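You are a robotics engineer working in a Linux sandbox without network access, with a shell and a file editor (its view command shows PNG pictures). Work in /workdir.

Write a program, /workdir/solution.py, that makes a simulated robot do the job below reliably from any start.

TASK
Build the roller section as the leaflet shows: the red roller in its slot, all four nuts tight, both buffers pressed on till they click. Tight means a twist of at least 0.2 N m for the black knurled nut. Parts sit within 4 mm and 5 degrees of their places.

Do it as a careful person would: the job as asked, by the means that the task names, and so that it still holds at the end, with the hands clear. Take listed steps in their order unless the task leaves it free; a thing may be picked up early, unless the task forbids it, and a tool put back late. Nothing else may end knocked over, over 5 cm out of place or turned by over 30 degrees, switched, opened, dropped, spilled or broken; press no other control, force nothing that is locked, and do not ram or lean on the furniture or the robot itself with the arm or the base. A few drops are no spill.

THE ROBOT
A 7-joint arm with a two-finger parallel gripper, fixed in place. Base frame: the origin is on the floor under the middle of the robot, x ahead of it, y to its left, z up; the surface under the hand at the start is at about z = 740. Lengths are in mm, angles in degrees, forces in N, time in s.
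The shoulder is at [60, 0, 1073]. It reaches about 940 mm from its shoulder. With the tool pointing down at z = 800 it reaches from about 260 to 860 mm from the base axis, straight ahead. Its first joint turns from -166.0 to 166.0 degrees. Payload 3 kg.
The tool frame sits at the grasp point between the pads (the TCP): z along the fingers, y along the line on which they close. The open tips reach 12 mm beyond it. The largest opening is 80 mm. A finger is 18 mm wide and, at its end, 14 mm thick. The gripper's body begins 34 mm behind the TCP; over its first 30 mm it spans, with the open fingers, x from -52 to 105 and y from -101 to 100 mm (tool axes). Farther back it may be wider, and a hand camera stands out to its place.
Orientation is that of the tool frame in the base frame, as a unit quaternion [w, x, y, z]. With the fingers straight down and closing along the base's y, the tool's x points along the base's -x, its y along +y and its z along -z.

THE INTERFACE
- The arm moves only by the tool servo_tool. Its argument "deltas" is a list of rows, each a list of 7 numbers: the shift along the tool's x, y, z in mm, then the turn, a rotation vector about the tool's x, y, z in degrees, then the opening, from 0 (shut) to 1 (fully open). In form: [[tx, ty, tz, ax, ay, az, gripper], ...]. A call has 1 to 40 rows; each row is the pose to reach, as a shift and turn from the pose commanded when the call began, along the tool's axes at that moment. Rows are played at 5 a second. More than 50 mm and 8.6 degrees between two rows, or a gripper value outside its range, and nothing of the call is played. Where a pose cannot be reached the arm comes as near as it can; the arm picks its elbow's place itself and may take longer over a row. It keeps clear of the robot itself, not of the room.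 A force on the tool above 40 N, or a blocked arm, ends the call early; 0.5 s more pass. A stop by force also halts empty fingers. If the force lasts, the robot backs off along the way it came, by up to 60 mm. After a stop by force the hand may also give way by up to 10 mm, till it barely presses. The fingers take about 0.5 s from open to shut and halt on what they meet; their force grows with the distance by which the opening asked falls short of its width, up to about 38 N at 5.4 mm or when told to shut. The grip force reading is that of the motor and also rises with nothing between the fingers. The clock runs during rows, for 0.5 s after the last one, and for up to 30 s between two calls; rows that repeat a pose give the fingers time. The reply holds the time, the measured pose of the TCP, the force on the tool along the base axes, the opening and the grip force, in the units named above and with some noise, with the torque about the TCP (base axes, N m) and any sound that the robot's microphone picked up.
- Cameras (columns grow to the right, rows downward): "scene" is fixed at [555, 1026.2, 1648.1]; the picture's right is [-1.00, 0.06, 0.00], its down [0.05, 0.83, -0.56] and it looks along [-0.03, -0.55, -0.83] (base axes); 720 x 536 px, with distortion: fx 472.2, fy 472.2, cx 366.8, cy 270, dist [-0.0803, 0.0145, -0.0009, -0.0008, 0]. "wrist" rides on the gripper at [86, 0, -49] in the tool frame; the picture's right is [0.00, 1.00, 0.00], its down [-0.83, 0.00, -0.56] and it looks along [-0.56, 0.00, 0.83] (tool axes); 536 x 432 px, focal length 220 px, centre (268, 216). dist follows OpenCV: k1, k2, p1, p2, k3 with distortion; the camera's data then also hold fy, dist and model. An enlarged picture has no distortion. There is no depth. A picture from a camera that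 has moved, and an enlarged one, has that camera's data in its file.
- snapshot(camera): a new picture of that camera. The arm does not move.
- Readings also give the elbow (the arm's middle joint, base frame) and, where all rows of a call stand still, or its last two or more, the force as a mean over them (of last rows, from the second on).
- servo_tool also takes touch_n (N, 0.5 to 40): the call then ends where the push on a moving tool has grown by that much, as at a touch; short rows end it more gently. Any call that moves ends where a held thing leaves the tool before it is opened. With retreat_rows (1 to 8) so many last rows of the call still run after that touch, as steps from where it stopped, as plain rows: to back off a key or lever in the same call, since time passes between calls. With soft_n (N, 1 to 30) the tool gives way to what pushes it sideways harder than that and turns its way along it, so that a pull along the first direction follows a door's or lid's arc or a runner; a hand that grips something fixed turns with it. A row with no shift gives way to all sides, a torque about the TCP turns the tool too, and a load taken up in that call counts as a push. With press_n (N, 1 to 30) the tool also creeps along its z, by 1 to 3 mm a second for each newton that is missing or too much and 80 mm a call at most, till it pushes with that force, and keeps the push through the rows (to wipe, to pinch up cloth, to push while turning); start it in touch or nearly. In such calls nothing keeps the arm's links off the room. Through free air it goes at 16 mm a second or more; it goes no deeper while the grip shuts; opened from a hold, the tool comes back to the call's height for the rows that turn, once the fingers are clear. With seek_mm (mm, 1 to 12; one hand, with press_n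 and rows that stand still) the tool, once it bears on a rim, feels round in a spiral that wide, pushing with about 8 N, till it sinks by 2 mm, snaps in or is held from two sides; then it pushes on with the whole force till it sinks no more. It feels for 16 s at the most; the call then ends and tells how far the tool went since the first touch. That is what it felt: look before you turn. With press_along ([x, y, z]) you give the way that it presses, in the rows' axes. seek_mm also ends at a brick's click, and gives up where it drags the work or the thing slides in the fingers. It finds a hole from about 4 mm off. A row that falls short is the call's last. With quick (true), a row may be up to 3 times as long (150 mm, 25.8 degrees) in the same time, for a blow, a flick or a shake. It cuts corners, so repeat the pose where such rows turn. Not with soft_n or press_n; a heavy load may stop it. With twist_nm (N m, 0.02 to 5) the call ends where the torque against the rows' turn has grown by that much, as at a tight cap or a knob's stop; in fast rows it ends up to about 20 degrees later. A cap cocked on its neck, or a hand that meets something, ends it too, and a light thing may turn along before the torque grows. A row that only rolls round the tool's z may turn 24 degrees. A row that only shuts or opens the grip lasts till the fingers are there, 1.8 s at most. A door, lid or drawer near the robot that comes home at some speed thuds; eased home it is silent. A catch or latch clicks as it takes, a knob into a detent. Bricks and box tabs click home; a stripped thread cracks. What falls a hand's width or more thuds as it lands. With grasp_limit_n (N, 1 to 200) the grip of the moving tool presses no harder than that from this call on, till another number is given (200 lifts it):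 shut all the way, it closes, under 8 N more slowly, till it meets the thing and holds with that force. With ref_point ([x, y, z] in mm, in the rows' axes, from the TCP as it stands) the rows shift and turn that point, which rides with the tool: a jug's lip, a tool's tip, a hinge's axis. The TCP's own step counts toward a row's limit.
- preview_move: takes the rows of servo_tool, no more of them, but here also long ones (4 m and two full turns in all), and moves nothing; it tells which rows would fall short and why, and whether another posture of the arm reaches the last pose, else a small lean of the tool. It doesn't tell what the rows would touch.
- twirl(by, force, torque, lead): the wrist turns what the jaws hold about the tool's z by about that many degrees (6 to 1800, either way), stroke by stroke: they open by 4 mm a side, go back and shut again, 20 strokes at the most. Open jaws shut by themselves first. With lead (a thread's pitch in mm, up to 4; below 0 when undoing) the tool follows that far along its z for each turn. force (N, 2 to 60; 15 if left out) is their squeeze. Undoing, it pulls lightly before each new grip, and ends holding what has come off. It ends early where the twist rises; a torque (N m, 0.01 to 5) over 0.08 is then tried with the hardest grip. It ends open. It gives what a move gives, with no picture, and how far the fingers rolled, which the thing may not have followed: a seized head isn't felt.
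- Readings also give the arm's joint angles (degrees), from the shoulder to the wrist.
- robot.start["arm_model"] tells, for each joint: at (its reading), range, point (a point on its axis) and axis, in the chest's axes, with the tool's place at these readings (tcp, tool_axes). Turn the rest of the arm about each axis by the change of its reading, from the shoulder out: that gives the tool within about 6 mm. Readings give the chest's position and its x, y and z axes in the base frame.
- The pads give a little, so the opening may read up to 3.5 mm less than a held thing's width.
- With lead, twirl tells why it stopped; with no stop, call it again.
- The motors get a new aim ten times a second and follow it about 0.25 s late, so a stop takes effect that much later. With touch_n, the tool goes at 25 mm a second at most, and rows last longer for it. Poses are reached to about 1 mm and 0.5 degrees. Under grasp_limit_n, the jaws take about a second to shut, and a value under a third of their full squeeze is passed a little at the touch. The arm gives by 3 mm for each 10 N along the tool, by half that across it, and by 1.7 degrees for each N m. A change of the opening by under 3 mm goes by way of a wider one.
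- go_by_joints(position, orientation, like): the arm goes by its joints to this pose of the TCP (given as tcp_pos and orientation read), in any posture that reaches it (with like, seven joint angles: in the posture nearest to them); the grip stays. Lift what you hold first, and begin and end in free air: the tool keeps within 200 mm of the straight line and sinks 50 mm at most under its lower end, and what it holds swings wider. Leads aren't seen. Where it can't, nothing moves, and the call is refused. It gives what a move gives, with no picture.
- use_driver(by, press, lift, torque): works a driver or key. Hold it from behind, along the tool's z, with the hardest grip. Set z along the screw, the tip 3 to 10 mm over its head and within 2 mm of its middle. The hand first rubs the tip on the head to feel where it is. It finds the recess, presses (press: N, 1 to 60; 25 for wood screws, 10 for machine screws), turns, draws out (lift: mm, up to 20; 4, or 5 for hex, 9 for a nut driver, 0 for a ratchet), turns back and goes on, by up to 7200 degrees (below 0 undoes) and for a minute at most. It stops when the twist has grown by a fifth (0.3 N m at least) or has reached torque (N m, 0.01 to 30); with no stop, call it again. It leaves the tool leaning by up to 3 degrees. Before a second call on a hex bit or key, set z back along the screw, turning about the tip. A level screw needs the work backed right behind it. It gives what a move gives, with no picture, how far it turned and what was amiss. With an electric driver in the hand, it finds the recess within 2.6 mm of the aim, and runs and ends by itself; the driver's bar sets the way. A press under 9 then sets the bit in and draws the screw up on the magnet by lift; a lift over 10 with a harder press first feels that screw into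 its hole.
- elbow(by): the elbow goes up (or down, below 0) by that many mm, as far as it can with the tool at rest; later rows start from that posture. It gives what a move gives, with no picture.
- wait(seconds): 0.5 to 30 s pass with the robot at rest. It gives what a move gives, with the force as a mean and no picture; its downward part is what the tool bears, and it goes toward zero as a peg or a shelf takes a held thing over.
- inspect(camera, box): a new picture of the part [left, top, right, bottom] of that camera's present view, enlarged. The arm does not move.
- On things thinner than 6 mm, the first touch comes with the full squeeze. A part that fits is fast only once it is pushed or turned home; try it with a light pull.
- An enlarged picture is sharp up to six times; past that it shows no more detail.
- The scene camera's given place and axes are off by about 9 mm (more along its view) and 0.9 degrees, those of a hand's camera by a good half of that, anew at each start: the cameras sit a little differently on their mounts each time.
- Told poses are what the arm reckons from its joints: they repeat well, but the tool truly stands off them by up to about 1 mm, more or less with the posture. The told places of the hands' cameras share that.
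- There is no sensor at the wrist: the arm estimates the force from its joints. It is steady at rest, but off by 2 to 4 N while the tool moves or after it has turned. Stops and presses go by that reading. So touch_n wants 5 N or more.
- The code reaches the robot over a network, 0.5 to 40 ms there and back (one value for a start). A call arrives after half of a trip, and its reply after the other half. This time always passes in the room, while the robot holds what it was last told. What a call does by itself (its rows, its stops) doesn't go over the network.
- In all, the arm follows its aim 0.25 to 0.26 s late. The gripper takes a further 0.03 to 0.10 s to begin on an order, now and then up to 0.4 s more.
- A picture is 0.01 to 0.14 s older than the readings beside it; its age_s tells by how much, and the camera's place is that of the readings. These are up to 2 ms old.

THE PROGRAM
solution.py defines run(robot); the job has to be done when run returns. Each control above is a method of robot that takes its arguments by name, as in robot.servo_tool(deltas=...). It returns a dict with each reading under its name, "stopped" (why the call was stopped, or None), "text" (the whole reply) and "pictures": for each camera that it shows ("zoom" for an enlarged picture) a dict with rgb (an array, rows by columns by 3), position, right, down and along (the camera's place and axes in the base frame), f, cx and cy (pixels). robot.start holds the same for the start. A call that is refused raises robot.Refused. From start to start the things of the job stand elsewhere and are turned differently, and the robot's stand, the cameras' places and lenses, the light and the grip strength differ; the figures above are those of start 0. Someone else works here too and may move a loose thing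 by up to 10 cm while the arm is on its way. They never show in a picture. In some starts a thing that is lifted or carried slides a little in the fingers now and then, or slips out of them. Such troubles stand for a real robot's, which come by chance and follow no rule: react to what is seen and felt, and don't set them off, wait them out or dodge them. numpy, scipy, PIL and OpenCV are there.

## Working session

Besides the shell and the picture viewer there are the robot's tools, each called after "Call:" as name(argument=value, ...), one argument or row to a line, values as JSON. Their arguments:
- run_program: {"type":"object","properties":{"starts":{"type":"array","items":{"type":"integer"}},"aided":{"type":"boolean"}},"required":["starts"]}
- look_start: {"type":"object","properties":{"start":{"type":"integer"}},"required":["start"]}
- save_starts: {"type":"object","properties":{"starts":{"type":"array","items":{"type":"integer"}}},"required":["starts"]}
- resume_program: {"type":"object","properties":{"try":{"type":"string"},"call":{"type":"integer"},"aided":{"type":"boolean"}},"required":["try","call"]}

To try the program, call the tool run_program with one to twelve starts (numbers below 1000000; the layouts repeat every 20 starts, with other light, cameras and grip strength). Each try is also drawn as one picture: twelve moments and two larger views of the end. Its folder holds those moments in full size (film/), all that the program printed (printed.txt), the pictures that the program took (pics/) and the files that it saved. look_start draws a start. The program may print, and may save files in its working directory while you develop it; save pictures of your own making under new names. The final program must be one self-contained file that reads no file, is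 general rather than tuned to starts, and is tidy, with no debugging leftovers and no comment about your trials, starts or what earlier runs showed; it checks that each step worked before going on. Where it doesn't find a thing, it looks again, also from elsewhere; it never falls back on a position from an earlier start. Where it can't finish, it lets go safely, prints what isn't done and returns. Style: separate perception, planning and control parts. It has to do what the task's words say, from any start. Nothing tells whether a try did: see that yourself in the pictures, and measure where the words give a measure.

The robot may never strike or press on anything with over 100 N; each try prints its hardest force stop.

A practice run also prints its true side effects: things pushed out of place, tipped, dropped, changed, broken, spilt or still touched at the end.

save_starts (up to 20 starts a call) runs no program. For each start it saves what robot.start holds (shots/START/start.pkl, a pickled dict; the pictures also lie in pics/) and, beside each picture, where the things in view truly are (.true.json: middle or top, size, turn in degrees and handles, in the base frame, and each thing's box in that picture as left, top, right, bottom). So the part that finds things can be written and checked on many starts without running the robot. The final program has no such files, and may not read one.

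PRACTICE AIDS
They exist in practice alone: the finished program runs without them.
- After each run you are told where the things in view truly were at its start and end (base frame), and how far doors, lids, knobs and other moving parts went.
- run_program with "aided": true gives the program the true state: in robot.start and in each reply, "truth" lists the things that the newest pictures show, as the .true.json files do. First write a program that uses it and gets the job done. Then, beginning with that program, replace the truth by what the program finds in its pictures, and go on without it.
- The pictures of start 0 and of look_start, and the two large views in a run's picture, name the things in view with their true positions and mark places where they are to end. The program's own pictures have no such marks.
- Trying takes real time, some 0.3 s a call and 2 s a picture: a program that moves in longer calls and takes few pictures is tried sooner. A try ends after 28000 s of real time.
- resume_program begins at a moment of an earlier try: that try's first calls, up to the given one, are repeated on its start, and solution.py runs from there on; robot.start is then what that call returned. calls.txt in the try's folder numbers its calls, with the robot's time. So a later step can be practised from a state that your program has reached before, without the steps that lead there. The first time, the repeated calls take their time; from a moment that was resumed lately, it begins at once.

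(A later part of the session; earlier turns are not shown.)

```bash
cd /workdir; cat src/1_perception.py
```

```text
# ======================================================================================
# Perception
# ======================================================================================

BENCH_RGB = np.array([0.90, 1.0, 0.88])
# Ranges of lightness, red over blue and green over both, each as (low, high, softness).
COLOURS = {
    'bench': ((0.3, 9, 0.1), (-0.1, 0.13, 0.06), (0.07, 0.2, 0.03)),
    'paper': ((0.55, 9, 0.15), (0.05, 0.27, 0.04), (-0.02, 0.075, 0.03)),
    'steel': ((0.85, 9, 0.7), (-0.3, 0.3, 0.1), (-0.1, 0.09, 0.06)),
    'dark': ((-9, 0.58, 0.25), (-0.4, 0.3, 0.2), (-0.2, 0.12, 0.08)),
    'black': ((-9, 0.48, 0.2), (-0.4, 0.3, 0.2), (-0.2, 0.1, 0.08)),
    'grey': ((0.38, 1.12, 0.14), (-0.25, 0.07, 0.07), (-0.1, 0.05, 0.04)),
    'wood': ((0.3, 9, 0.1), (0.38, 1.0, 0.15), (0.0, 0.22, 0.06)),
    'yellow': ((0.15, 9, 0.1), (0.8, 9, 0.3), (0.27, 9, 0.15)),
    'red': ((0.15, 9, 0.1), (0.55, 9, 0.4), (-9, -0.25, 0.2)),
    'blue': ((0.1, 9, 0.1), (-9, -0.5, 0.4), (-9, 9, 1)),
}


def likeness(colour, rgb):
    """How well balanced pixels fit a colour's name, from 0 to 1."""
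    r, g, b = np.moveaxis(rgb + 0.03, -1, 0)
    fit = 1.0
    for value, (low, high, soft) in zip(((r + g + b) / 3, np.log(r / b), np.log(g * g / (r * b)) / 2), COLOURS[colour]):
        fit = fit * np.clip(np.minimum(value - low, high - value) / soft + 0.5, 0, 1)
    return fit


def told_pose(picture):
    axes = np.column_stack([picture[key] for key in ('right', 'down', 'along')])
    return Pose(picture['position'], Rotation.from_matrix(axes).as_matrix())


class Camera:
    """A camera's lens, its gain for each colour and its mount on what carries it: the tool, or else the room."""

    def __init__(self, name, picture, tool=None):
        self.name, self.picture, self.on_hand, self.gain = name, picture, tool is not None, None
        self.mount = told_pose(picture)
        if self.on_hand:
            self.offset = self.mount.p - tool(HAND_CAMERA)
            self.mount = self.told_mount = Pose(HAND_CAMERA, tool.R.T @ self.mount.R)

    def carrier(self, picture):
        """Where the tool, or the room, stood when the picture was taken."""
        return told_pose(picture).shifted(-self.offset) @ self.told_mount.inverse() if self.on_hand else Pose()


class View:
    """One picture, with where it was taken from and what of the robot stood in its way."""

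    def __init__(self, camera, picture, carrier, blockers):
        self.camera, self.carrier, self.blockers, self.gain = camera, carrier, blockers, camera.gain
        self.rgb = cv2.GaussianBlur(np.asarray(picture['rgb'], np.float32), (0, 0), 0.7)
        self.size = np.array(self.rgb.shape[1::-1])
        self.focal = np.array([picture['f'], picture.get('fy', picture['f'])])
        self.centre = np.array([picture['cx'], picture['cy']]) - 0.5
        self.dist = picture.get('dist')

    pose = property(lambda self: self.carrier @ self.camera.mount)

    def project(self, points):
        q = self.pose.local(points)
        xy = q[..., :2] / np.maximum(q[..., 2:], 1.0)
        if self.dist is not None:
            k1, k2, p1, p2, k3 = self.dist
            r2 = np.minimum((xy ** 2).sum(axis=-1, keepdims=True), 1.5)
            skew = 2 * (xy @ [p2, p1])[..., None]
            xy = xy * (1 + r2 * (k1 + r2 * (k2 + r2 * k3)) + skew) + r2 * [p2, p1]
        return xy * self.focal + self.centre

    def scale(self, points):
        """Pixels per mm at the points."""
        return self.focal[0] / np.maximum(self.pose.local(points)[..., 2], 1.0)

    def shows(self, points, solids=()):
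        pixels, eye = self.project(points), self.pose.p
        shown = ((pixels > 3) & (pixels < self.size - 4)).all(axis=1)
        nearer = points + 4 * unit(eye - points)
        for solid in (*self.blockers, *solids):
            if shown.any():
                shown[shown] = ~solid.hides(eye, nearer[shown], 0.7)
        return shown

    def sample(self, pixels):
        """Balanced colours at a two-dimensional array of pixels."""
        return self.gain * cv2.remap(self.rgb, pixels.astype(np.float32), None, cv2.INTER_LINEAR,
                                     borderMode=cv2.BORDER_REPLICATE)

    def balance(self, bench_points):
        """Sets the gains so that the bench has its usual colour, if enough of it shows."""
        points = bench_points[self.shows(bench_points)]
        if len(points) < 40:
            return
        self.gain = 1.0
        raw = self.sample(self.project(points)[None])[0] + 1
        green = np.log(raw[:, 1] ** 2 / (raw[:, 0] * raw[:, 2])) / 2
        bench = (green > 0.06) & (green < 0.25) & (raw[:, 1] > 0.95 * raw[:, 0]) & (raw[:, 1] > 90)
        if bench.sum() >= 30 or self.camera.gain is None:
            self.camera.gain = BENCH_RGB / np.median(raw[bench] if bench.sum() >= 30 else raw, axis=0)
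        self.gain = self.camera.gain


class Trace:
    """The edges that one view shows near the outlines of a model's convex faces."""

    STEPS = np.arange(-23, 24)

    def __init__(self, view, pose, faces, solids, reach):
        self.view = view
        outlines = [self.outline(pose, face) for face in faces]
        points, normals = (np.vstack(column) for column in zip(*outlines))
        colours = np.repeat([face.colour for face in faces], [len(o[0]) for o in outlines])
        shown = view.shows(pose(points), solids)
        self.points, self.normals, self.shown = points[shown], normals[shown], shown.sum()
        self.share = self.shown / sum(face.rim / face.spacing for face in faces)
        self.targets, self.scale = view.project(pose(self.points)), view.scale(pose(self.points))
        if self.shown:
            self.search(colours[shown], reach)
        self.noise = np.hypot(0.35, (0.12 if view.camera.on_hand else 0.3) * self.scale)

    def outline(self, pose, face):
        corners = face.corners[self.view.pose.local(pose(face.corners))[:, 2] > 8]
        if len(corners) < 3:
            return np.zeros((0, 3)), np.zeros((0, 2))
        pixels = self.view.project(pose(corners))
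        ring = cv2.convexHull(pixels.astype(np.float32), returnPoints=False)[:, 0]
        ring = np.append(ring, ring[0])
        run = np.append(0, np.cumsum(np.linalg.norm(np.diff(corners[ring], axis=0), axis=1)))
        at = np.arange(face.spacing / 2, run[-1], face.spacing)
        points = np.column_stack([np.interp(at, run, corners[ring, k]) for k in range(3)])
        tangents = unit(np.diff(pixels[ring], axis=0))[np.searchsorted(run, at) - 1]
        return points, tangents[:, ::-1] * [1, -1]

    def search(self, colours, reach):
        """Moves each target along its normal to the best edge, and drops those that find none."""
        pitch = np.maximum(reach * self.scale / 20, 0.6)
        lines = self.targets[:, None] + (pitch[:, None] * self.STEPS)[..., None] * self.normals[:, None]
        rgb = self.view.sample(lines)
        own = np.zeros(rgb.shape[:2])
        for colour in set(colours):
            own[colours == colour] = likeness(colour, rgb[colours == colour])
        contrast = np.linalg.norm(rgb[:, 4:-2] - rgb[:, 2:-4], axis=2)
        offset = pitch[:, None] * self.STEPS[3:-3] / np.maximum(reach * self.scale, 2.5)[:, None]
        inside, outside = np.maximum(own[:, :-6], own[:, 1:-5]), np.minimum(own[:, 6:], own[:, 5:-1])
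        merit = np.sqrt(contrast) * inside * (1 - 0.75 * outside) * np.exp(-offset ** 2) * (abs(offset) <= 1)
        rows, best = np.arange(len(rgb)), merit.argmax(axis=1).clip(3, merit.shape[1] - 4)
        found = (merit[rows, best] > 0.05) & (contrast[rows, best] > 0.05)
        for _ in range(2):
            best = best + np.stack([contrast[rows, best + k] for k in (-1, 0, 1)]).argmax(axis=0) - 1
        before, peak, after = (contrast[rows, best + k] for k in (-1, 0, 1))
        shift = np.clip((after - before) / np.maximum(4 * peak - 2 * before - 2 * after, 1e-6), -0.5, 0.5)
        self.targets = self.targets + (pitch * (self.STEPS[3 + best] + shift))[:, None] * self.normals
        self.points, self.normals, self.targets, self.scale = (
            array[found] for array in (self.points, self.normals, self.targets, self.scale))

    def misfit(self, pose, swell):
        """How far the outline, swollen by so many mm, lies outside the edges, in units of their noise."""
        pixels = ((self.view.project(pose(self.points)) - self.targets) * self.normals).sum(axis=1)
        return (pixels + swell * self.scale) / self.noise


def align(views, faces, place, spread, solids, reaches):
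    """Finds the values x, each expected within its spread of zero, for which the faces at place(x) fit
    the edges in the views. Returns that pose and the share of the visible outline that bears it out."""
    spread = np.append(spread, 0.25)
    x = np.zeros(len(spread))
    for reach in reaches:
        pose = place(x[:-1] * spread[:-1])
        traces = [Trace(view, pose, faces, solids(pose), reach) for view in views]

        def misfit(values):
            placed = place(values[:-1] * spread[:-1])
            return np.concatenate([trace.misfit(placed, values[-1] * spread[-1]) for trace in traces])

        errors = misfit(x)
        slopes = np.column_stack([(misfit(x + 0.01 * axis) - errors) / 0.01 for axis in np.eye(len(x))])
        tolerance = np.concatenate([np.maximum(reach * t.scale / t.noise / 3, 1.5) for t in traces])
        trust = np.concatenate([np.full(len(t.points), min(1, 40 / max(t.shown, 1))) for t in traces])
        step = np.zeros(len(x))
        for _ in range(6):
            weights = trust / tolerance / (1 + ((errors + slopes @ step) / tolerance) ** 2) ** 2
            step = -np.linalg.solve(slopes.T * weights @ slopes + np.eye(len(x)), slopes.T * weights @ errors + x)
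        x += step
    matched = np.sum(abs(misfit(x)) < 4)
    shown = sum(trace.shown for trace in traces)
    return place(x[:-1] * spread[:-1]), matched / max(shown, 1) * min(1, 4 * sum(t.share for t in traces))


WIDE, NARROW = (12, 8, 5, 3, 2, 1.5), (4, 2.5, 1.5, 1.2)


def refit(views, kind, pose, doubt, solids, reaches):
    """The part of that kind near pose as the views show it; doubt is how far off pose may be, in mm and degrees."""
    spread = np.repeat(np.array(doubt, float), 3)
    if kind.round_axis is not None:
        spread[3 + kind.round_axis] = 0
    return Part(kind, *align(views, kind.faces, pose.nudged, spread, lambda _: solids, reaches))


class Chart:
    """A map of a level rectangle of the bench, on which patterns of colour are sought."""

    def __init__(self, pose, half, cell):
        self.pose, self.half, self.cell = pose, np.array(half), cell
        xs, ys = (np.arange(-h, h + cell / 2, cell) for h in half)
        self.shape, self.points = (len(xs), len(ys)), pose(grid(xs, ys, (0,)))

    def paint(self, views, colour, height, solids=()):
        """How much of the colour the views show at that height: from -1 to 1, and 0 where none sees it."""
        points = self.points + self.pose.z * height
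        total, count = np.zeros(self.shape), np.zeros(self.shape)
        for view in views:
            shown = view.shows(points, solids).reshape(self.shape)
            total += shown * (2 * likeness(colour, view.sample(view.project(points).reshape(*self.shape, 2))) - 1)
            count += shown
        return (total / np.maximum(count, 1)).astype(np.float32)

    def kernel(self, patches, yaw):
        size = int(max(np.hypot(*np.max(np.abs([low, high]), axis=0)) for low, high, _ in patches) / self.cell) + 1
        steps = np.arange(-size, size + 1) * self.cell
        q = (grid(steps, steps, (0,)) @ turn(Z * yaw))[:, :2]
        label = np.full(len(q), -1)
        for index, (low, high, _) in enumerate(patches):
            label[((q >= low) & (q <= high)).all(axis=1)] = index
        kernel = sum(weight * (label == k) / max(np.sum(label == k), 1) for k, (*_, weight) in enumerate(patches))
        return kernel.reshape(len(steps), -1).astype(np.float32)

    def matches(self, views, pattern, yaws, apart, solids=()):
        """Yields (score, pose) for a pattern, best first. Its layers are (colour, height, patches), and a
        patch is (low corner, high corner, weight); later patches cover earlier ones."""
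        layers = [(self.paint(views, colour, height, solids), patches) for colour, height, patches in pattern]
        scores = np.array([sum(cv2.filter2D(paint, -1, self.kernel(patches, yaw), borderType=cv2.BORDER_CONSTANT)
                               for paint, patches in layers).ravel() for yaw in yaws])
        best = scores.max(axis=0) / sum(abs(patch[2]) for _, patches in layers for patch in patches)
        while best.max() > 0:
            k = best.argmax()
            pose = Pose(self.points[k], self.pose.R @ turn(Z * yaws[scores[:, k].argmax()]))
            yield best[k], pose
            best[(abs(pose.local(self.points)[:, :2]) <= apart).all(axis=1)] = 0


FRAME_PATTERN = [
    ('dark', 15, [((-250, -95), (250, 95), -1), ((-220, -66), (220, 66), 0), ((-190, -25), (190, 25), 1)]),
    ('steel', RAIL_TOP, [((-195, -52), (195, -38), 0.5), ((-195, 38), (195, 52), 0.5),
                         ((204, -30), (222, 30), 0.4), ((-222, -30), (-204, 30), -0.4)])]


def leaflet_pattern():
    layers = [('paper', 0, [((-LEAFLET_HALF, -20), (LEAFLET_HALF, -2), -1)])]
    for height in (10, 50, 100):
        y = height * np.tan(np.radians(LEAFLET_LEAN))
        layers.append(('paper', height, [((-LEAFLET_HALF - 30, y - 6), (LEAFLET_HALF + 30, y + 6), -0.4),
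                                         ((-LEAFLET_HALF, y - 6), (LEAFLET_HALF, y + 6), 0.6)]))
    return layers


def spot_frame(view, chart):
    """Roughly where the frame stands, or None."""
    score, pose = next(chart.matches([view], FRAME_PATTERN, np.arange(0, 360, 4), (50, 50)), (0, None))
    return pose if score > 0.35 else None


def fit_frame(views, frame, cameras, spread, reaches):
    """Fits the frame to the views, and with it the cameras' mounts, given as {camera: spread}."""
    mounts = {camera: camera.mount for camera in cameras}

    def place(x):
        for k, camera in enumerate(cameras, 1):
            camera.mount = mounts[camera].nudged(x[6 * k:6 * k + 6])
        return frame.nudged(x[:6])

    return align(views, FRAME_FACES, place, np.concatenate([spread, *cameras.values()]), frame_solids, reaches)


def find_leaflet(views, chart):
    """The leaflet's stand, from views of its front, or None."""
    for _, pose in itertools.islice(chart.matches(views, leaflet_pattern(), np.arange(0, 360, 3), (100, 100)), 5):
        pose, seen = align(views, LEAFLET_FACES, pose.nudged, (15, 15, 1, 0.3, 0.1, 3), lambda _: (), (20, 12, 6, 3, 2))
        if seen > 0.55:
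            return pose
    return None


def read_red_slot(views, leaflet):
    """The slot in which the leaflet's view from above shows the red roller, or None."""
    chart = Chart(leaflet @ SHEET @ Pose(TOP_VIEW_MIDDLE), TOP_VIEW_HALF, 0.5)
    across = chart.pose.local(chart.points)[:, 0]
    bars, red, buffers = (across[chart.paint(views, colour, 0).ravel() > 0] for colour in ('blue', 'red', 'yellow'))
    if len(bars) < 400 or len(red) < 200 or len(buffers) < 30:
        return None
    left, right = np.percentile(bars, [0.5, 99.5])
    middle = (left + right) / 2
    along = (np.median(red) - middle) / (right - left) * 2 * (STUD_X - NUT.half[0]) * np.sign(np.median(buffers) - middle)
    slot = int(abs(SLOTS - along).argmin())
    return slot if abs(SLOTS[slot] - along) < 20 else None


def find_parts(views, kind, count, chart, world):
    """Up to count loose parts of a kind on the chart. The usual ways for them to lie are tried first."""
    parts, screens = [], leaflet_solids(world.leaflet) + [s for part in world.fitted for s in part.solids()]
    for rise, tipped in itertools.product((7, 52), kind.attitudes):
        if len(parts) >= count:
            break
        half = abs(turn(X * tipped) @ kind.half)
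        core = np.maximum(half[:2] - 3, 4)
        pattern = [(kind.faces[0].colour, rise + half[2],
                    [(-half[:2] - 11, half[:2] + 11, -0.7), (-half[:2] - 3, half[:2] + 3, 0), (-core, core, 1)])]
        yaws = [0] if half[0] == half[1] else np.arange(0, 180, 2 if kind is BAR else 15)
        matches = chart.matches(views, pattern, yaws, (2 * half[0] - 8, 2 * half[1] + 2), screens)
        fits = [refit(views, kind, pose @ Pose(Z * (rise + half[2]), turn(X * tipped)), (6, 5), screens, WIDE)
                for score, pose in itertools.islice(matches, count + 5) if score > 0.25]
        for part in sorted(fits, key=lambda fit: -fit.seen):
            fresh = not any(part.overlaps(other, views) for other in parts + world.fitted if other.kind is kind)
            if part.seen > kind.proof and fresh and world.has_room_for(part):
                parts.append(part)
    return parts[:count]


def measure(views, part, solids):
    """A loose part's pose from close views, trying each way up that it might be."""
    kind = part.kind
    turns = {BAR: (0, 90), BUFFER: (0, 180)}.get(kind, (0,))
    starts = [squared(Part(kind, part.pose @ Pose(R=turn(X * angle))), 45 if kind is BAR else 10) for angle in turns]
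    fits = [refit(views, kind, start.pose, (5, 4), solids, WIDE) for start in starts]
    return squared(max(fits, key=lambda fit: fit.seen), 12 if kind is BAR else 4)


def squared(part, within):
    """The part set level, if it is within so many degrees of that; a bar keeps the slope of its length."""
    up = unit(Z - part.pose.x * part.pose.x[2]) if part.kind is BAR else Z
    tip = min((shortest_turn(axis, up) for axis in (*part.pose.R.T, *-part.pose.R.T)), key=np.linalg.norm)
    return Part(part.kind, part.pose.turned(tip), part.seen) if np.linalg.norm(tip) <= within else part


class Wood:
    """Where the racks, the rest and the tray are."""

    TOP = 12.0

    def __init__(self, views, chart, solids):
        self.chart = chart
        free = (chart.paint(views, 'wood', self.TOP, solids) < 0.2).astype(np.uint8)
        self.gaps = chart.cell * (cv2.distanceTransform(free, cv2.DIST_L2, 3) - 0.5)

    def distance(self, points):
        q = self.chart.pose.local(points)
        cells = np.clip(np.round((q[:, :2] + self.chart.half) / self.chart.cell), 0, np.array(self.chart.shape) - 1)
        return np.maximum(self.gaps[tuple(cells.astype(int).T)], q[:, 2] - self.TOP)
```

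```bash
cd /workdir; cat src/2_planning.py src/3_control.py
```

```text
# ======================================================================================
# Planning
# ======================================================================================

SHOULDER, UPPER_ARM, FOREARM, WRIST_OFFSET, WRIST_HEIGHT = np.array([60.0, 0, 1073]), 326.6, 392.8, 88.0, 207.0
FOREARM_KINK, LINK_RADIUS = 12.1, 65.0
ROLL_MIDDLE, ROLL_RANGE = 225.0, 138.0
DOWN = np.diag([1.0, -1.0, -1.0])


def tool_pose(p, yaw, lean=(0, 0, 0)):
    """The tool pointing down with its x heading along yaw, then tipped by the rotation vector lean."""
    return Pose(p, turn(lean) @ turn(Z * yaw) @ DOWN)


def yaw_and_lean(tool):
    """Undoes tool_pose, counting the yaw so that it runs with the last joint."""
    lean = shortest_turn(-Z, tool.z)
    return wrap(heading(turn(-lean) @ tool.x), heading(tool.p - SHOULDER) + ROLL_MIDDLE), lean


def straight(start, goal, step, turn_step=8.0):
    """Poses from start to goal, eased at both ends, that never take the last joint past its stop."""
    (yaw0, lean0), (yaw1, lean1) = yaw_and_lean(start), yaw_and_lean(goal)
    angle = np.hypot(yaw1 - yaw0, np.linalg.norm(lean1 - lean0))
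    need = max(np.linalg.norm(goal.p - start.p) / step, angle / turn_step)
    count = int(np.ceil(need)) + 2 if need > 1 else 1
    k = np.arange(count) + 0.5
    shares = np.cumsum(np.minimum(np.minimum(k, count - k), 2))
    return [tool_pose(start.p + s * (goal.p - start.p), yaw0 + s * (yaw1 - yaw0), lean0 + s * (lean1 - lean0))
            for s in shares / shares[-1]]


def posture(tool):
    """Elbow, wrist and the last joint's distance from its middle, with the elbow up; None if out of reach."""
    flange = tool.p - WRIST_HEIGHT * tool.z
    forearm = unit(flange - SHOULDER)
    for _ in range(3):
        outward = unit(forearm - (forearm @ tool.z) * tool.z)
        wrist = flange - WRIST_OFFSET * outward
        span, way = np.linalg.norm(wrist - SHOULDER), unit(wrist - SHOULDER)
        if span > UPPER_ARM + FOREARM - 12:
            return None
        hinge = unit(np.cross(way, Z))
        lift = np.degrees(np.arccos((UPPER_ARM ** 2 + span ** 2 - FOREARM ** 2) / (2 * UPPER_ARM * span)))
        elbow = SHOULDER + UPPER_ARM * turn(hinge * lift) @ way
        forearm = turn(-hinge * FOREARM_KINK) @ unit(wrist - elbow)
    return elbow, wrist, wrap(heading(tool.R.T @ outward) - ROLL_MIDDLE)


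@functools.cache
def hand_skin(opening):
    """Points on the hand in the tool's axes, and the room that each of them should keep."""
    body = [Solid.spanning(Pose(), *span).skin(7 if span[1][2] > -60 else 16) for span in HAND_BODY]
    fingers = np.vstack([solid.skin(4) for solid in finger_solids(Pose(), opening)])
    points = np.vstack([*body, fingers])
    return points, np.where(np.arange(len(points)) < len(points) - len(fingers), 2.5, 0.5)


class World:
    """What is known of the bench: the frame, the leaflet, the wooden holders and the parts."""

    def __init__(self, frame, leaflet):
        self.frame, self.leaflet, self.wood = frame, leaflet, None
        self.loose, self.fitted = [], []

    def solids(self, without=None):
        parts = [solid for part in self.loose + self.fitted if part is not without for solid in part.solids()]
        return frame_solids(self.frame) + leaflet_solids(self.leaflet) + parts

    def gaps(self, points, solids):
        """Each point's distance from the bench and the solids; only small distances are exact."""
        gaps = points[:, 2] - self.frame.p[2]
        middle = points.mean(axis=0)
        radius = np.linalg.norm(points - middle, axis=1).max() + 20
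        for solid in solids:
            if solid.distance(middle[None])[0] < radius:
                gaps = np.minimum(gaps, solid.distance(points))
        return gaps

    def has_room_for(self, part):
        """Whether a part could be there: not inside the frame, and not afloat."""
        points = part.pose(0.75 * part.kind.faces[0].corners)
        fixed = frame_solids(self.frame) + [solid for other in self.fitted for solid in other.solids()]
        resting = part.corners()[:, 2].min() < self.frame.p[2] + 24 or self.gaps(part.corners(), fixed).min() < 5
        return resting and np.mean(self.gaps(points, fixed) < -2.5) < 0.05

    def clearance(self, tool, opening, solids):
        """The room to spare round the hand and the arm; below zero where the pose is not to be taken."""
        arm = posture(tool)
        if arm is None or abs(arm[2]) > ROLL_RANGE:
            return -np.inf
        joints = (SHOULDER, arm[0], arm[1], tool.p - WRIST_HEIGHT * tool.z)
        links = np.vstack([np.linspace(a, b, 15) for a, b in zip(joints, joints[1:])])
        skin, keep = hand_skin(round(opening))
        points = tool(skin)
        gaps = self.gaps(points, solids)
        if self.wood:
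            gaps = np.minimum(gaps, self.wood.distance(points))
        return min((gaps - keep).min(), leaflet_solids(self.leaflet)[0].distance(links).min() - LINK_RADIUS)

    def open_approach(self, tool, opening, solids):
        """Whether the hand can come to the pose along its own axis."""
        return all(self.clearance(backed(tool, by), opening, solids) > 0 for by in (0, 12, 35, STANDOFF))

    def route(self, start, goal, opening, load=None):
        """Poses to pass on the way from start to goal. load is a carried part, posed in the tool's axes."""
        solids = self.solids()

        def room(tool):
            gap = self.clearance(tool, opening, solids)
            return min(gap, self.gaps(tool(load.corners()), solids).min()) if load else gap

        needed = min(8, room(start) - 1, room(goal) - 1)
        turning_place = self.frame.p + 40 * self.leaflet.R @ -Y
        for rise, detour in itertools.product((0, 40, 100, 220), (None, start, goal)):
            height = max(start.p[2], goal.p[2]) + rise
            places = [start] + ([Pose(turning_place, detour.R)] if detour else []) + [goal]
            stops = [start, *[Pose((*place.p[:2], height), place.R) for place in places], goal]
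            if all(room(tool) >= needed for a, b in zip(stops, stops[1:]) for tool in straight(a, b, 25)):
                return [b for a, b in zip(stops, stops[1:]) if apart(a, b) > 0.01]
        raise Trouble('there is no clear way for the arm')


STANDOFF = 70.0


def backed(tool, by):
    return tool.shifted(-by * tool.z)


def apart(a, b, lever=57.0):
    """How far two poses differ in mm, with their turn counted at the end of a lever."""
    return np.linalg.norm(a.p - b.p) + lever * np.radians(np.linalg.norm(rotvec(a.R.T @ b.R)))


class Seat:
    """Where a part belongs, and how far above that it first meets the frame."""

    def __init__(self, name, kind, pose, entry):
        self.name, self.kind, self.pose, self.entry = name, kind, pose, entry


def plan_seats(world, red_slot):
    """The leaflet's steps in order; the bar farther from the leaflet goes on first."""
    frame = world.frame
    sides = (-1, 1) if frame.local(world.leaflet.p)[1] > 0 else (1, -1)
    nut_z = RAIL_TOP + 2 * BAR.half[2] + NUT.half[2] + NUT_TRAVEL
    groups = (
        ('roller', [(RED_ROLLER if k == red_slot else GREY_ROLLER, (x, 0, AXLE_Z)) for k, x in enumerate(SLOTS)], 29),
        ('bar', [(BAR, (0, side * RAIL_Y, RAIL_TOP + BAR.half[2])) for side in sides], STUD_TOP - RAIL_TOP),
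        ('nut', [(NUT, (x, side * RAIL_Y, nut_z)) for side in sides for x in (-STUD_X, STUD_X)], 4.5),
        ('buffer', [(BUFFER, (PIN_X, side * PIN_Y, BLOCK_TOP + BUFFER.half[2])) for side in sides], PIN_TOP - BLOCK_TOP))
    return [Seat(f'{name} {number}', kind, frame @ Pose(place), entry)
            for name, places, entry in groups for number, (kind, place) in enumerate(places, 1)]


class Hold:
    """A way to grip a part: the tool's pose in the part's axes, the width between the pads, and its cost."""

    def __init__(self, width, rise, along=0, pitch=0, lean=0, cost=0, yaw=0, tipped=0):
        def tool(side_lean):
            return Pose(X * along, turn(X * (tipped + side_lean)) @ turn(Y * pitch)) @ tool_pose(Z * rise, yaw)

        self.width, self.tool, self.closed = width, tool(lean), tool(0)
        self.cost = cost + abs(lean) + abs(pitch) / 4


# A roller is held by its hubs. A bar is held half a slot off its middle, so that a finger fits between two drums.
ROLLER_HOLDS = [Hold(74, 18.5, lean=lean, cost=3 * abs(lean)) for lean in (0, 3, -3)]
CARRYING_HOLDS = {
    GREY_ROLLER: ROLLER_HOLDS,
    RED_ROLLER: ROLLER_HOLDS,
    BAR: [Hold(16, 10, along, lean=lean, cost=cost) for along, cost in ((-32, 0), (32, 8)) for lean in (0, 3, -3, 6, -6)],
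    NUT: [Hold(26, rise, pitch=pitch, cost=rise) for rise in (12.5, 14) for pitch in (0, 10, -10, 20, -20)],
    BUFFER: [Hold(24, 16, pitch=pitch) for pitch in (0, 10, -10, 20, -20)]
            + [Hold(24, rise, pitch=pitch, cost=20) for rise in (6, 12) for pitch in (45, -45, 55, -55)]}
BAR_END_HOLDS = [Hold(width, rise + shallow, along, pitch, lean, shallow, tipped=tipped)
                 for width, rise, tipped in ((16, 8, 0), (8, 11, 90)) for shallow in (0, 2, 4) for along in (-189, 189)
                 for pitch in (0, 12, -12, 24, -24) for lean in (0, 7, -7, 14, -14, 21, -21)]


def symmetries(kind):
    """The turns that leave a part looking as it did."""
    if kind is BAR:
        return [Pose(R=turn(180 * axis)) for axis in (0 * X, X, Y, Z)]
    flips = (0,) if kind is BUFFER else (0, 180)
    return [Pose(R=turn(X * flip) @ turn(np.eye(3)[kind.round_axis] * spin))
            for flip in flips for spin in range(0, 360, 15)]


def ranked(kind, pose, holds, now):
    """The (tool pose, hold) pairs for a part at pose, the least awkward first."""
    options, yaw_now = [], yaw_and_lean(now)[0]
    for symmetry, hold in itertools.product(symmetries(kind), holds):
        tool = pose @ symmetry @ hold.tool
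        if tool.z[2] < -0.55:
            yaw, lean = yaw_and_lean(tool)
            roll = abs(yaw - heading(tool.p - SHOULDER) - ROLL_MIDDLE)
            cost = hold.cost + np.linalg.norm(lean) + abs(yaw - yaw_now) / 60 + max(0, roll - 100) / 3
            options.append((cost, tool, hold))
    return [option[1:] for option in sorted(options, key=lambda option: option[0])]


class Grasp:
    def __init__(self, tool, hold, opening):
        self.tool, self.hold, self.opening = tool, hold, opening


def grasps(world, part, holds, now, was=None):
    """Yields the grasps that the hand has room for. A part that is only imagined there gives its real self as was."""
    solids = world.solids(without=was or part)
    for tool, hold in ranked(part.kind, part.pose, holds, now):
        for opening in sorted({min(hold.width + spare, FULL_OPENING) for spare in (16, 9)}, reverse=True):
            if world.open_approach(tool, opening, solids) and body_clears(tool, part):
                yield Grasp(tool, hold, opening)
                break


def body_clears(tool, part):
    skin, keep = hand_skin(FULL_OPENING)
    return part.solids()[0].distance(tool(skin[keep > 1])).min() > 2


class Grip:
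    """How a part sits in the hand: a hold as it was measured."""

    def __init__(self, kind, tool, width):
        self.kind, self.tool, self.width, self.cost = kind, tool, width, 0

    release = property(lambda self: min(self.width + 9, FULL_OPENING))

    def load(self):
        return Part(self.kind, self.tool.inverse())


def plan_placing(world, seat, grip, now, was=None):
    """The tool's pose that brings the gripped part to its seat, or None."""
    solids, above = world.solids(without=was), 8 if seat.kind is BAR else 1
    for tool, _ in ranked(seat.kind, seat.pose, [grip], now):
        if all(world.clearance(tool.shifted(Z * rise), grip.release, solids) > 0 for rise in (above, 40)):
            return tool
    return None


def plan_pick(world, part, seat, now, was=None):
    """A grasp from which the part can go straight to its seat, or None."""
    usable = {}
    for grasp in grasps(world, part, CARRYING_HOLDS[part.kind], now, was):
        if grasp.hold not in usable:
            grip = Grip(part.kind, grasp.hold.closed, grasp.hold.width)
            usable[grasp.hold] = plan_placing(world, seat, grip, now, was or part)
        if usable[grasp.hold]:
            return grasp
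    return None


def plan_pull(world, bar, seat, now):
    """For a bar that the hand cannot take by its middle: a grasp of one end, and the tool's poses that pull it
    lengthwise into the open and, if it stands on edge, tip it over. None if there is no such way."""
    solids, on_edge = world.solids(without=bar), abs(bar.pose.z[2]) < 0.7
    for grasp in itertools.islice(grasps(world, bar, BAR_END_HOLDS, now), 6):
        way = bar.pose.x * np.sign(bar.pose.local(grasp.tool.p)[0])
        out, lifted = unit(level(way)), grasp.tool.shifted(Z * 2)
        for distance in range(0, 300, 15):
            pulled, tool = bar.pose.shifted(out * distance), lifted.shifted(out * distance)
            if world.clearance(tool, grasp.hold.width, solids) < 0:
                break
            lying = Part(BAR, upright((*pulled.p[:2], world.frame.p[2] + BAR.half[2]), heading(out)) if on_edge else pulled)
            if distance < 30 or not plan_pick(world, Part(BAR, lying.pose.shifted(-15 * out)), seat, now, bar):
                continue
            if not on_edge:
                return grasp, [lifted, tool], lying
            tip = tool(Z * 11)
            for rise, roll in itertools.product((20, 26, 34), (40, -40)):
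                rolled = tool.turned(way * (roll + rotvec_about(way, tool.z, -Z)), tip).shifted(Z * rise)
                if world.clearance(rolled, grasp.opening, solids) > 0:
                    return grasp, [lifted, tool, tool.shifted(Z * rise), rolled], lying
    return None


def rotvec_about(axis, a, b):
    return shortest_turn(a - axis * (a @ axis), b - axis * (b @ axis)) @ axis


def overview_poses(frame, second):
    """High places from which the hand camera sees the whole bench, looking towards the robot or away from it."""
    inward = unit(level(SHOULDER - frame.p))
    places = ((-200, 90), (280, 130), (40, 150)) if second else ((0, -10), (-260, -30), (290, 50))
    points = [frame((x, 0, 340)) + inward * offset for x, offset in places]
    return [tool_pose(p, heading(p - SHOULDER) + (180 if second else 340)) for p in points]


def calibration_poses(frame):
    """Low places over both ends of the frame, with the hand turned two ways."""
    yaw = wrap(heading(frame.x), heading(frame.p - SHOULDER) + 270)
    yaw += 0 if abs(yaw - heading(frame.p - SHOULDER) - 270) < 90 else 180
    poses = []
    for end, turned in ((-1, 0), (-1, -90), (1, -90), (1, 0)):
        tool = tool_pose(frame((150 * end, 0, 185)), yaw + turned)
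        poses.append(tool.shifted(-25 * tool.x))
    return poses


def inspection_poses(world, part, now):
    """Two places from which the hand camera sees a part well."""
    middle = part.pose.p
    axis = part.pose.x if part.kind is BAR else world.frame.x
    yaw = min((wrap(heading(axis) + flip, heading(middle - SHOULDER) + 260) for flip in (0, 180)),
              key=lambda angle: abs(angle - heading(middle - SHOULDER) - 260))
    solids, poses = world.solids(), []
    for side in (-80, 10):
        over = middle + bearing(yaw) * (100 if part.kind is BAR else 0) + side * world.leaflet.y
        options = [tool_pose(over + Z * rise + unit(level(SHOULDER - over)) * pull, yaw)
                   for pull in (0, 50, 100, 160) for rise in (115, 160, 220)]
        poses += itertools.islice((tool for tool in options if world.clearance(tool, FULL_OPENING, solids) > 12), 1)
    return poses

# ======================================================================================
# Control
# ======================================================================================


class Arm:
    """Moves the tool and keeps the latest readings."""

    def __init__(self, robot):
        self.robot = robot
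        self.opening = robot.start['gripper_width']
        self.note(robot.start)

    def note(self, reply):
        w, x, y, z = reply['orientation']
        self.pose = Pose(reply['tcp_pos'], Rotation.from_quat([x, y, z, w]).as_matrix())
        self.width, self.elbow = reply['gripper_width'], np.array(reply['elbow'])
        self.text, self.stopped = reply['text'], reply['stopped']

    def play(self, poses, **guards):
        """Plays the poses as rows and tells whether nothing stopped them."""
        while poses:
            rows = []
            for pose in poses[:40]:
                row = [*self.pose.local(pose.p), *rotvec(self.pose.R.T @ pose.R), min(self.opening / FULL_OPENING, 1)]
                if np.linalg.norm(row[3:6]) > 170:
                    break
                rows.append([float(value) for value in row])
            self.note(self.robot.servo_tool(deltas=rows, **guards))
            if self.stopped:
                return False
            poses = poses[len(rows):]
        return True

    def move(self, *stops, step=45.0):
        """Goes through free air by way of the stops."""
        poses = [pose for a, b in zip((self.pose, *stops), stops) for pose in straight(a, b, step)]
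        if not self.play(poses + [stops[-1]]):
            raise Trouble(f'a move was stopped: {self.stopped}')
        if apart(self.pose, stops[-1]) > 12:
            raise Trouble('a move fell short')

    def feel(self, goal, step, force):
        """Goes towards goal till it meets that force, and tells how far short of it the tool stayed."""
        self.play(straight(self.pose, goal, step) + [goal], touch_n=force)
        return np.linalg.norm(goal.p - self.pose.p)

    def settle(self, goal, tolerance=0.45):
        """Takes out what is left of the error after a move."""
        for _ in range(3):
            if not self.play(straight(self.pose, goal, 15) + [goal] * 3):
                raise Trouble(f'a move was stopped: {self.stopped}')
            if apart(self.pose, goal) < tolerance:
                break

    def set_fingers(self, opening):
        self.opening = opening
        self.play([self.pose] * 3)

    def press(self, force, **search):
        """Pushes straight down with that force."""
        self.play([self.pose] * 8, press_n=force, press_along=(self.pose.R.T @ -Z).tolist(), **search)

    def twirl(self, by, torque):
        self.note(self.robot.twirl(by=by, force=15, torque=torque, lead=THREAD_PITCH * np.sign(by)))
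        self.opening = self.width

    def raise_elbow(self):
        """Brings the elbow back up if it has drifted to the side."""
        model = posture(self.pose)
        if model and model[0][2] - self.elbow[2] > 6:
            self.note(self.robot.elbow(by=float(model[0][2] - self.elbow[2])))


class Eyes:
    """Takes pictures with the scene camera and the hand camera."""

    def __init__(self, robot, arm):
        self.robot, self.arm = robot, arm
        self.scene = Camera('scene', robot.start['pictures']['scene'])
        self.wrist = Camera('wrist', robot.start['pictures']['wrist'], arm.pose)
        self.bench = np.array([r * bearing(a) + Z * BENCH_Z for r in range(500, 950, 30) for a in range(-60, 90, 3)])

    def view(self, camera, picture):
        carrier = camera.carrier(picture)
        if camera.on_hand:
            self.arm.pose = carrier
        hand = hand_solids(self.arm.pose, self.arm.width)
        return View(camera, picture, carrier, hand[:1] + hand[len(HAND_BODY):] if camera.on_hand else hand)

    def look(self, camera):
        view = self.view(camera, self.robot.snapshot(camera=camera.name)['pictures'][camera.name])
        view.balance(self.bench)
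        return view

    def zoom(self, camera, points, margin=14.0):
        """An enlarged view of the points and so many mm round them, in a list that is empty if they are out of sight."""
        whole = View(camera, camera.picture, self.arm.pose if camera.on_hand else Pose(), [])
        points = points[whole.shows(points)]
        if not len(points):
            return []
        pixels, border = whole.project(points), margin * whole.scale(points)[:, None]
        low, high = (pixels - border).min(axis=0), (pixels + border).max(axis=0)
        size = whole.size * np.clip(((high - low) / whole.size).max(), 1 / 5.5, 1)
        corner = np.clip((low + high - size) / 2, 0, whole.size - size)
        box = [int(value) for value in (*corner, *(corner + size))]
        return [self.view(camera, self.robot.inspect(camera=camera.name, box=box)['pictures']['zoom'])]
```

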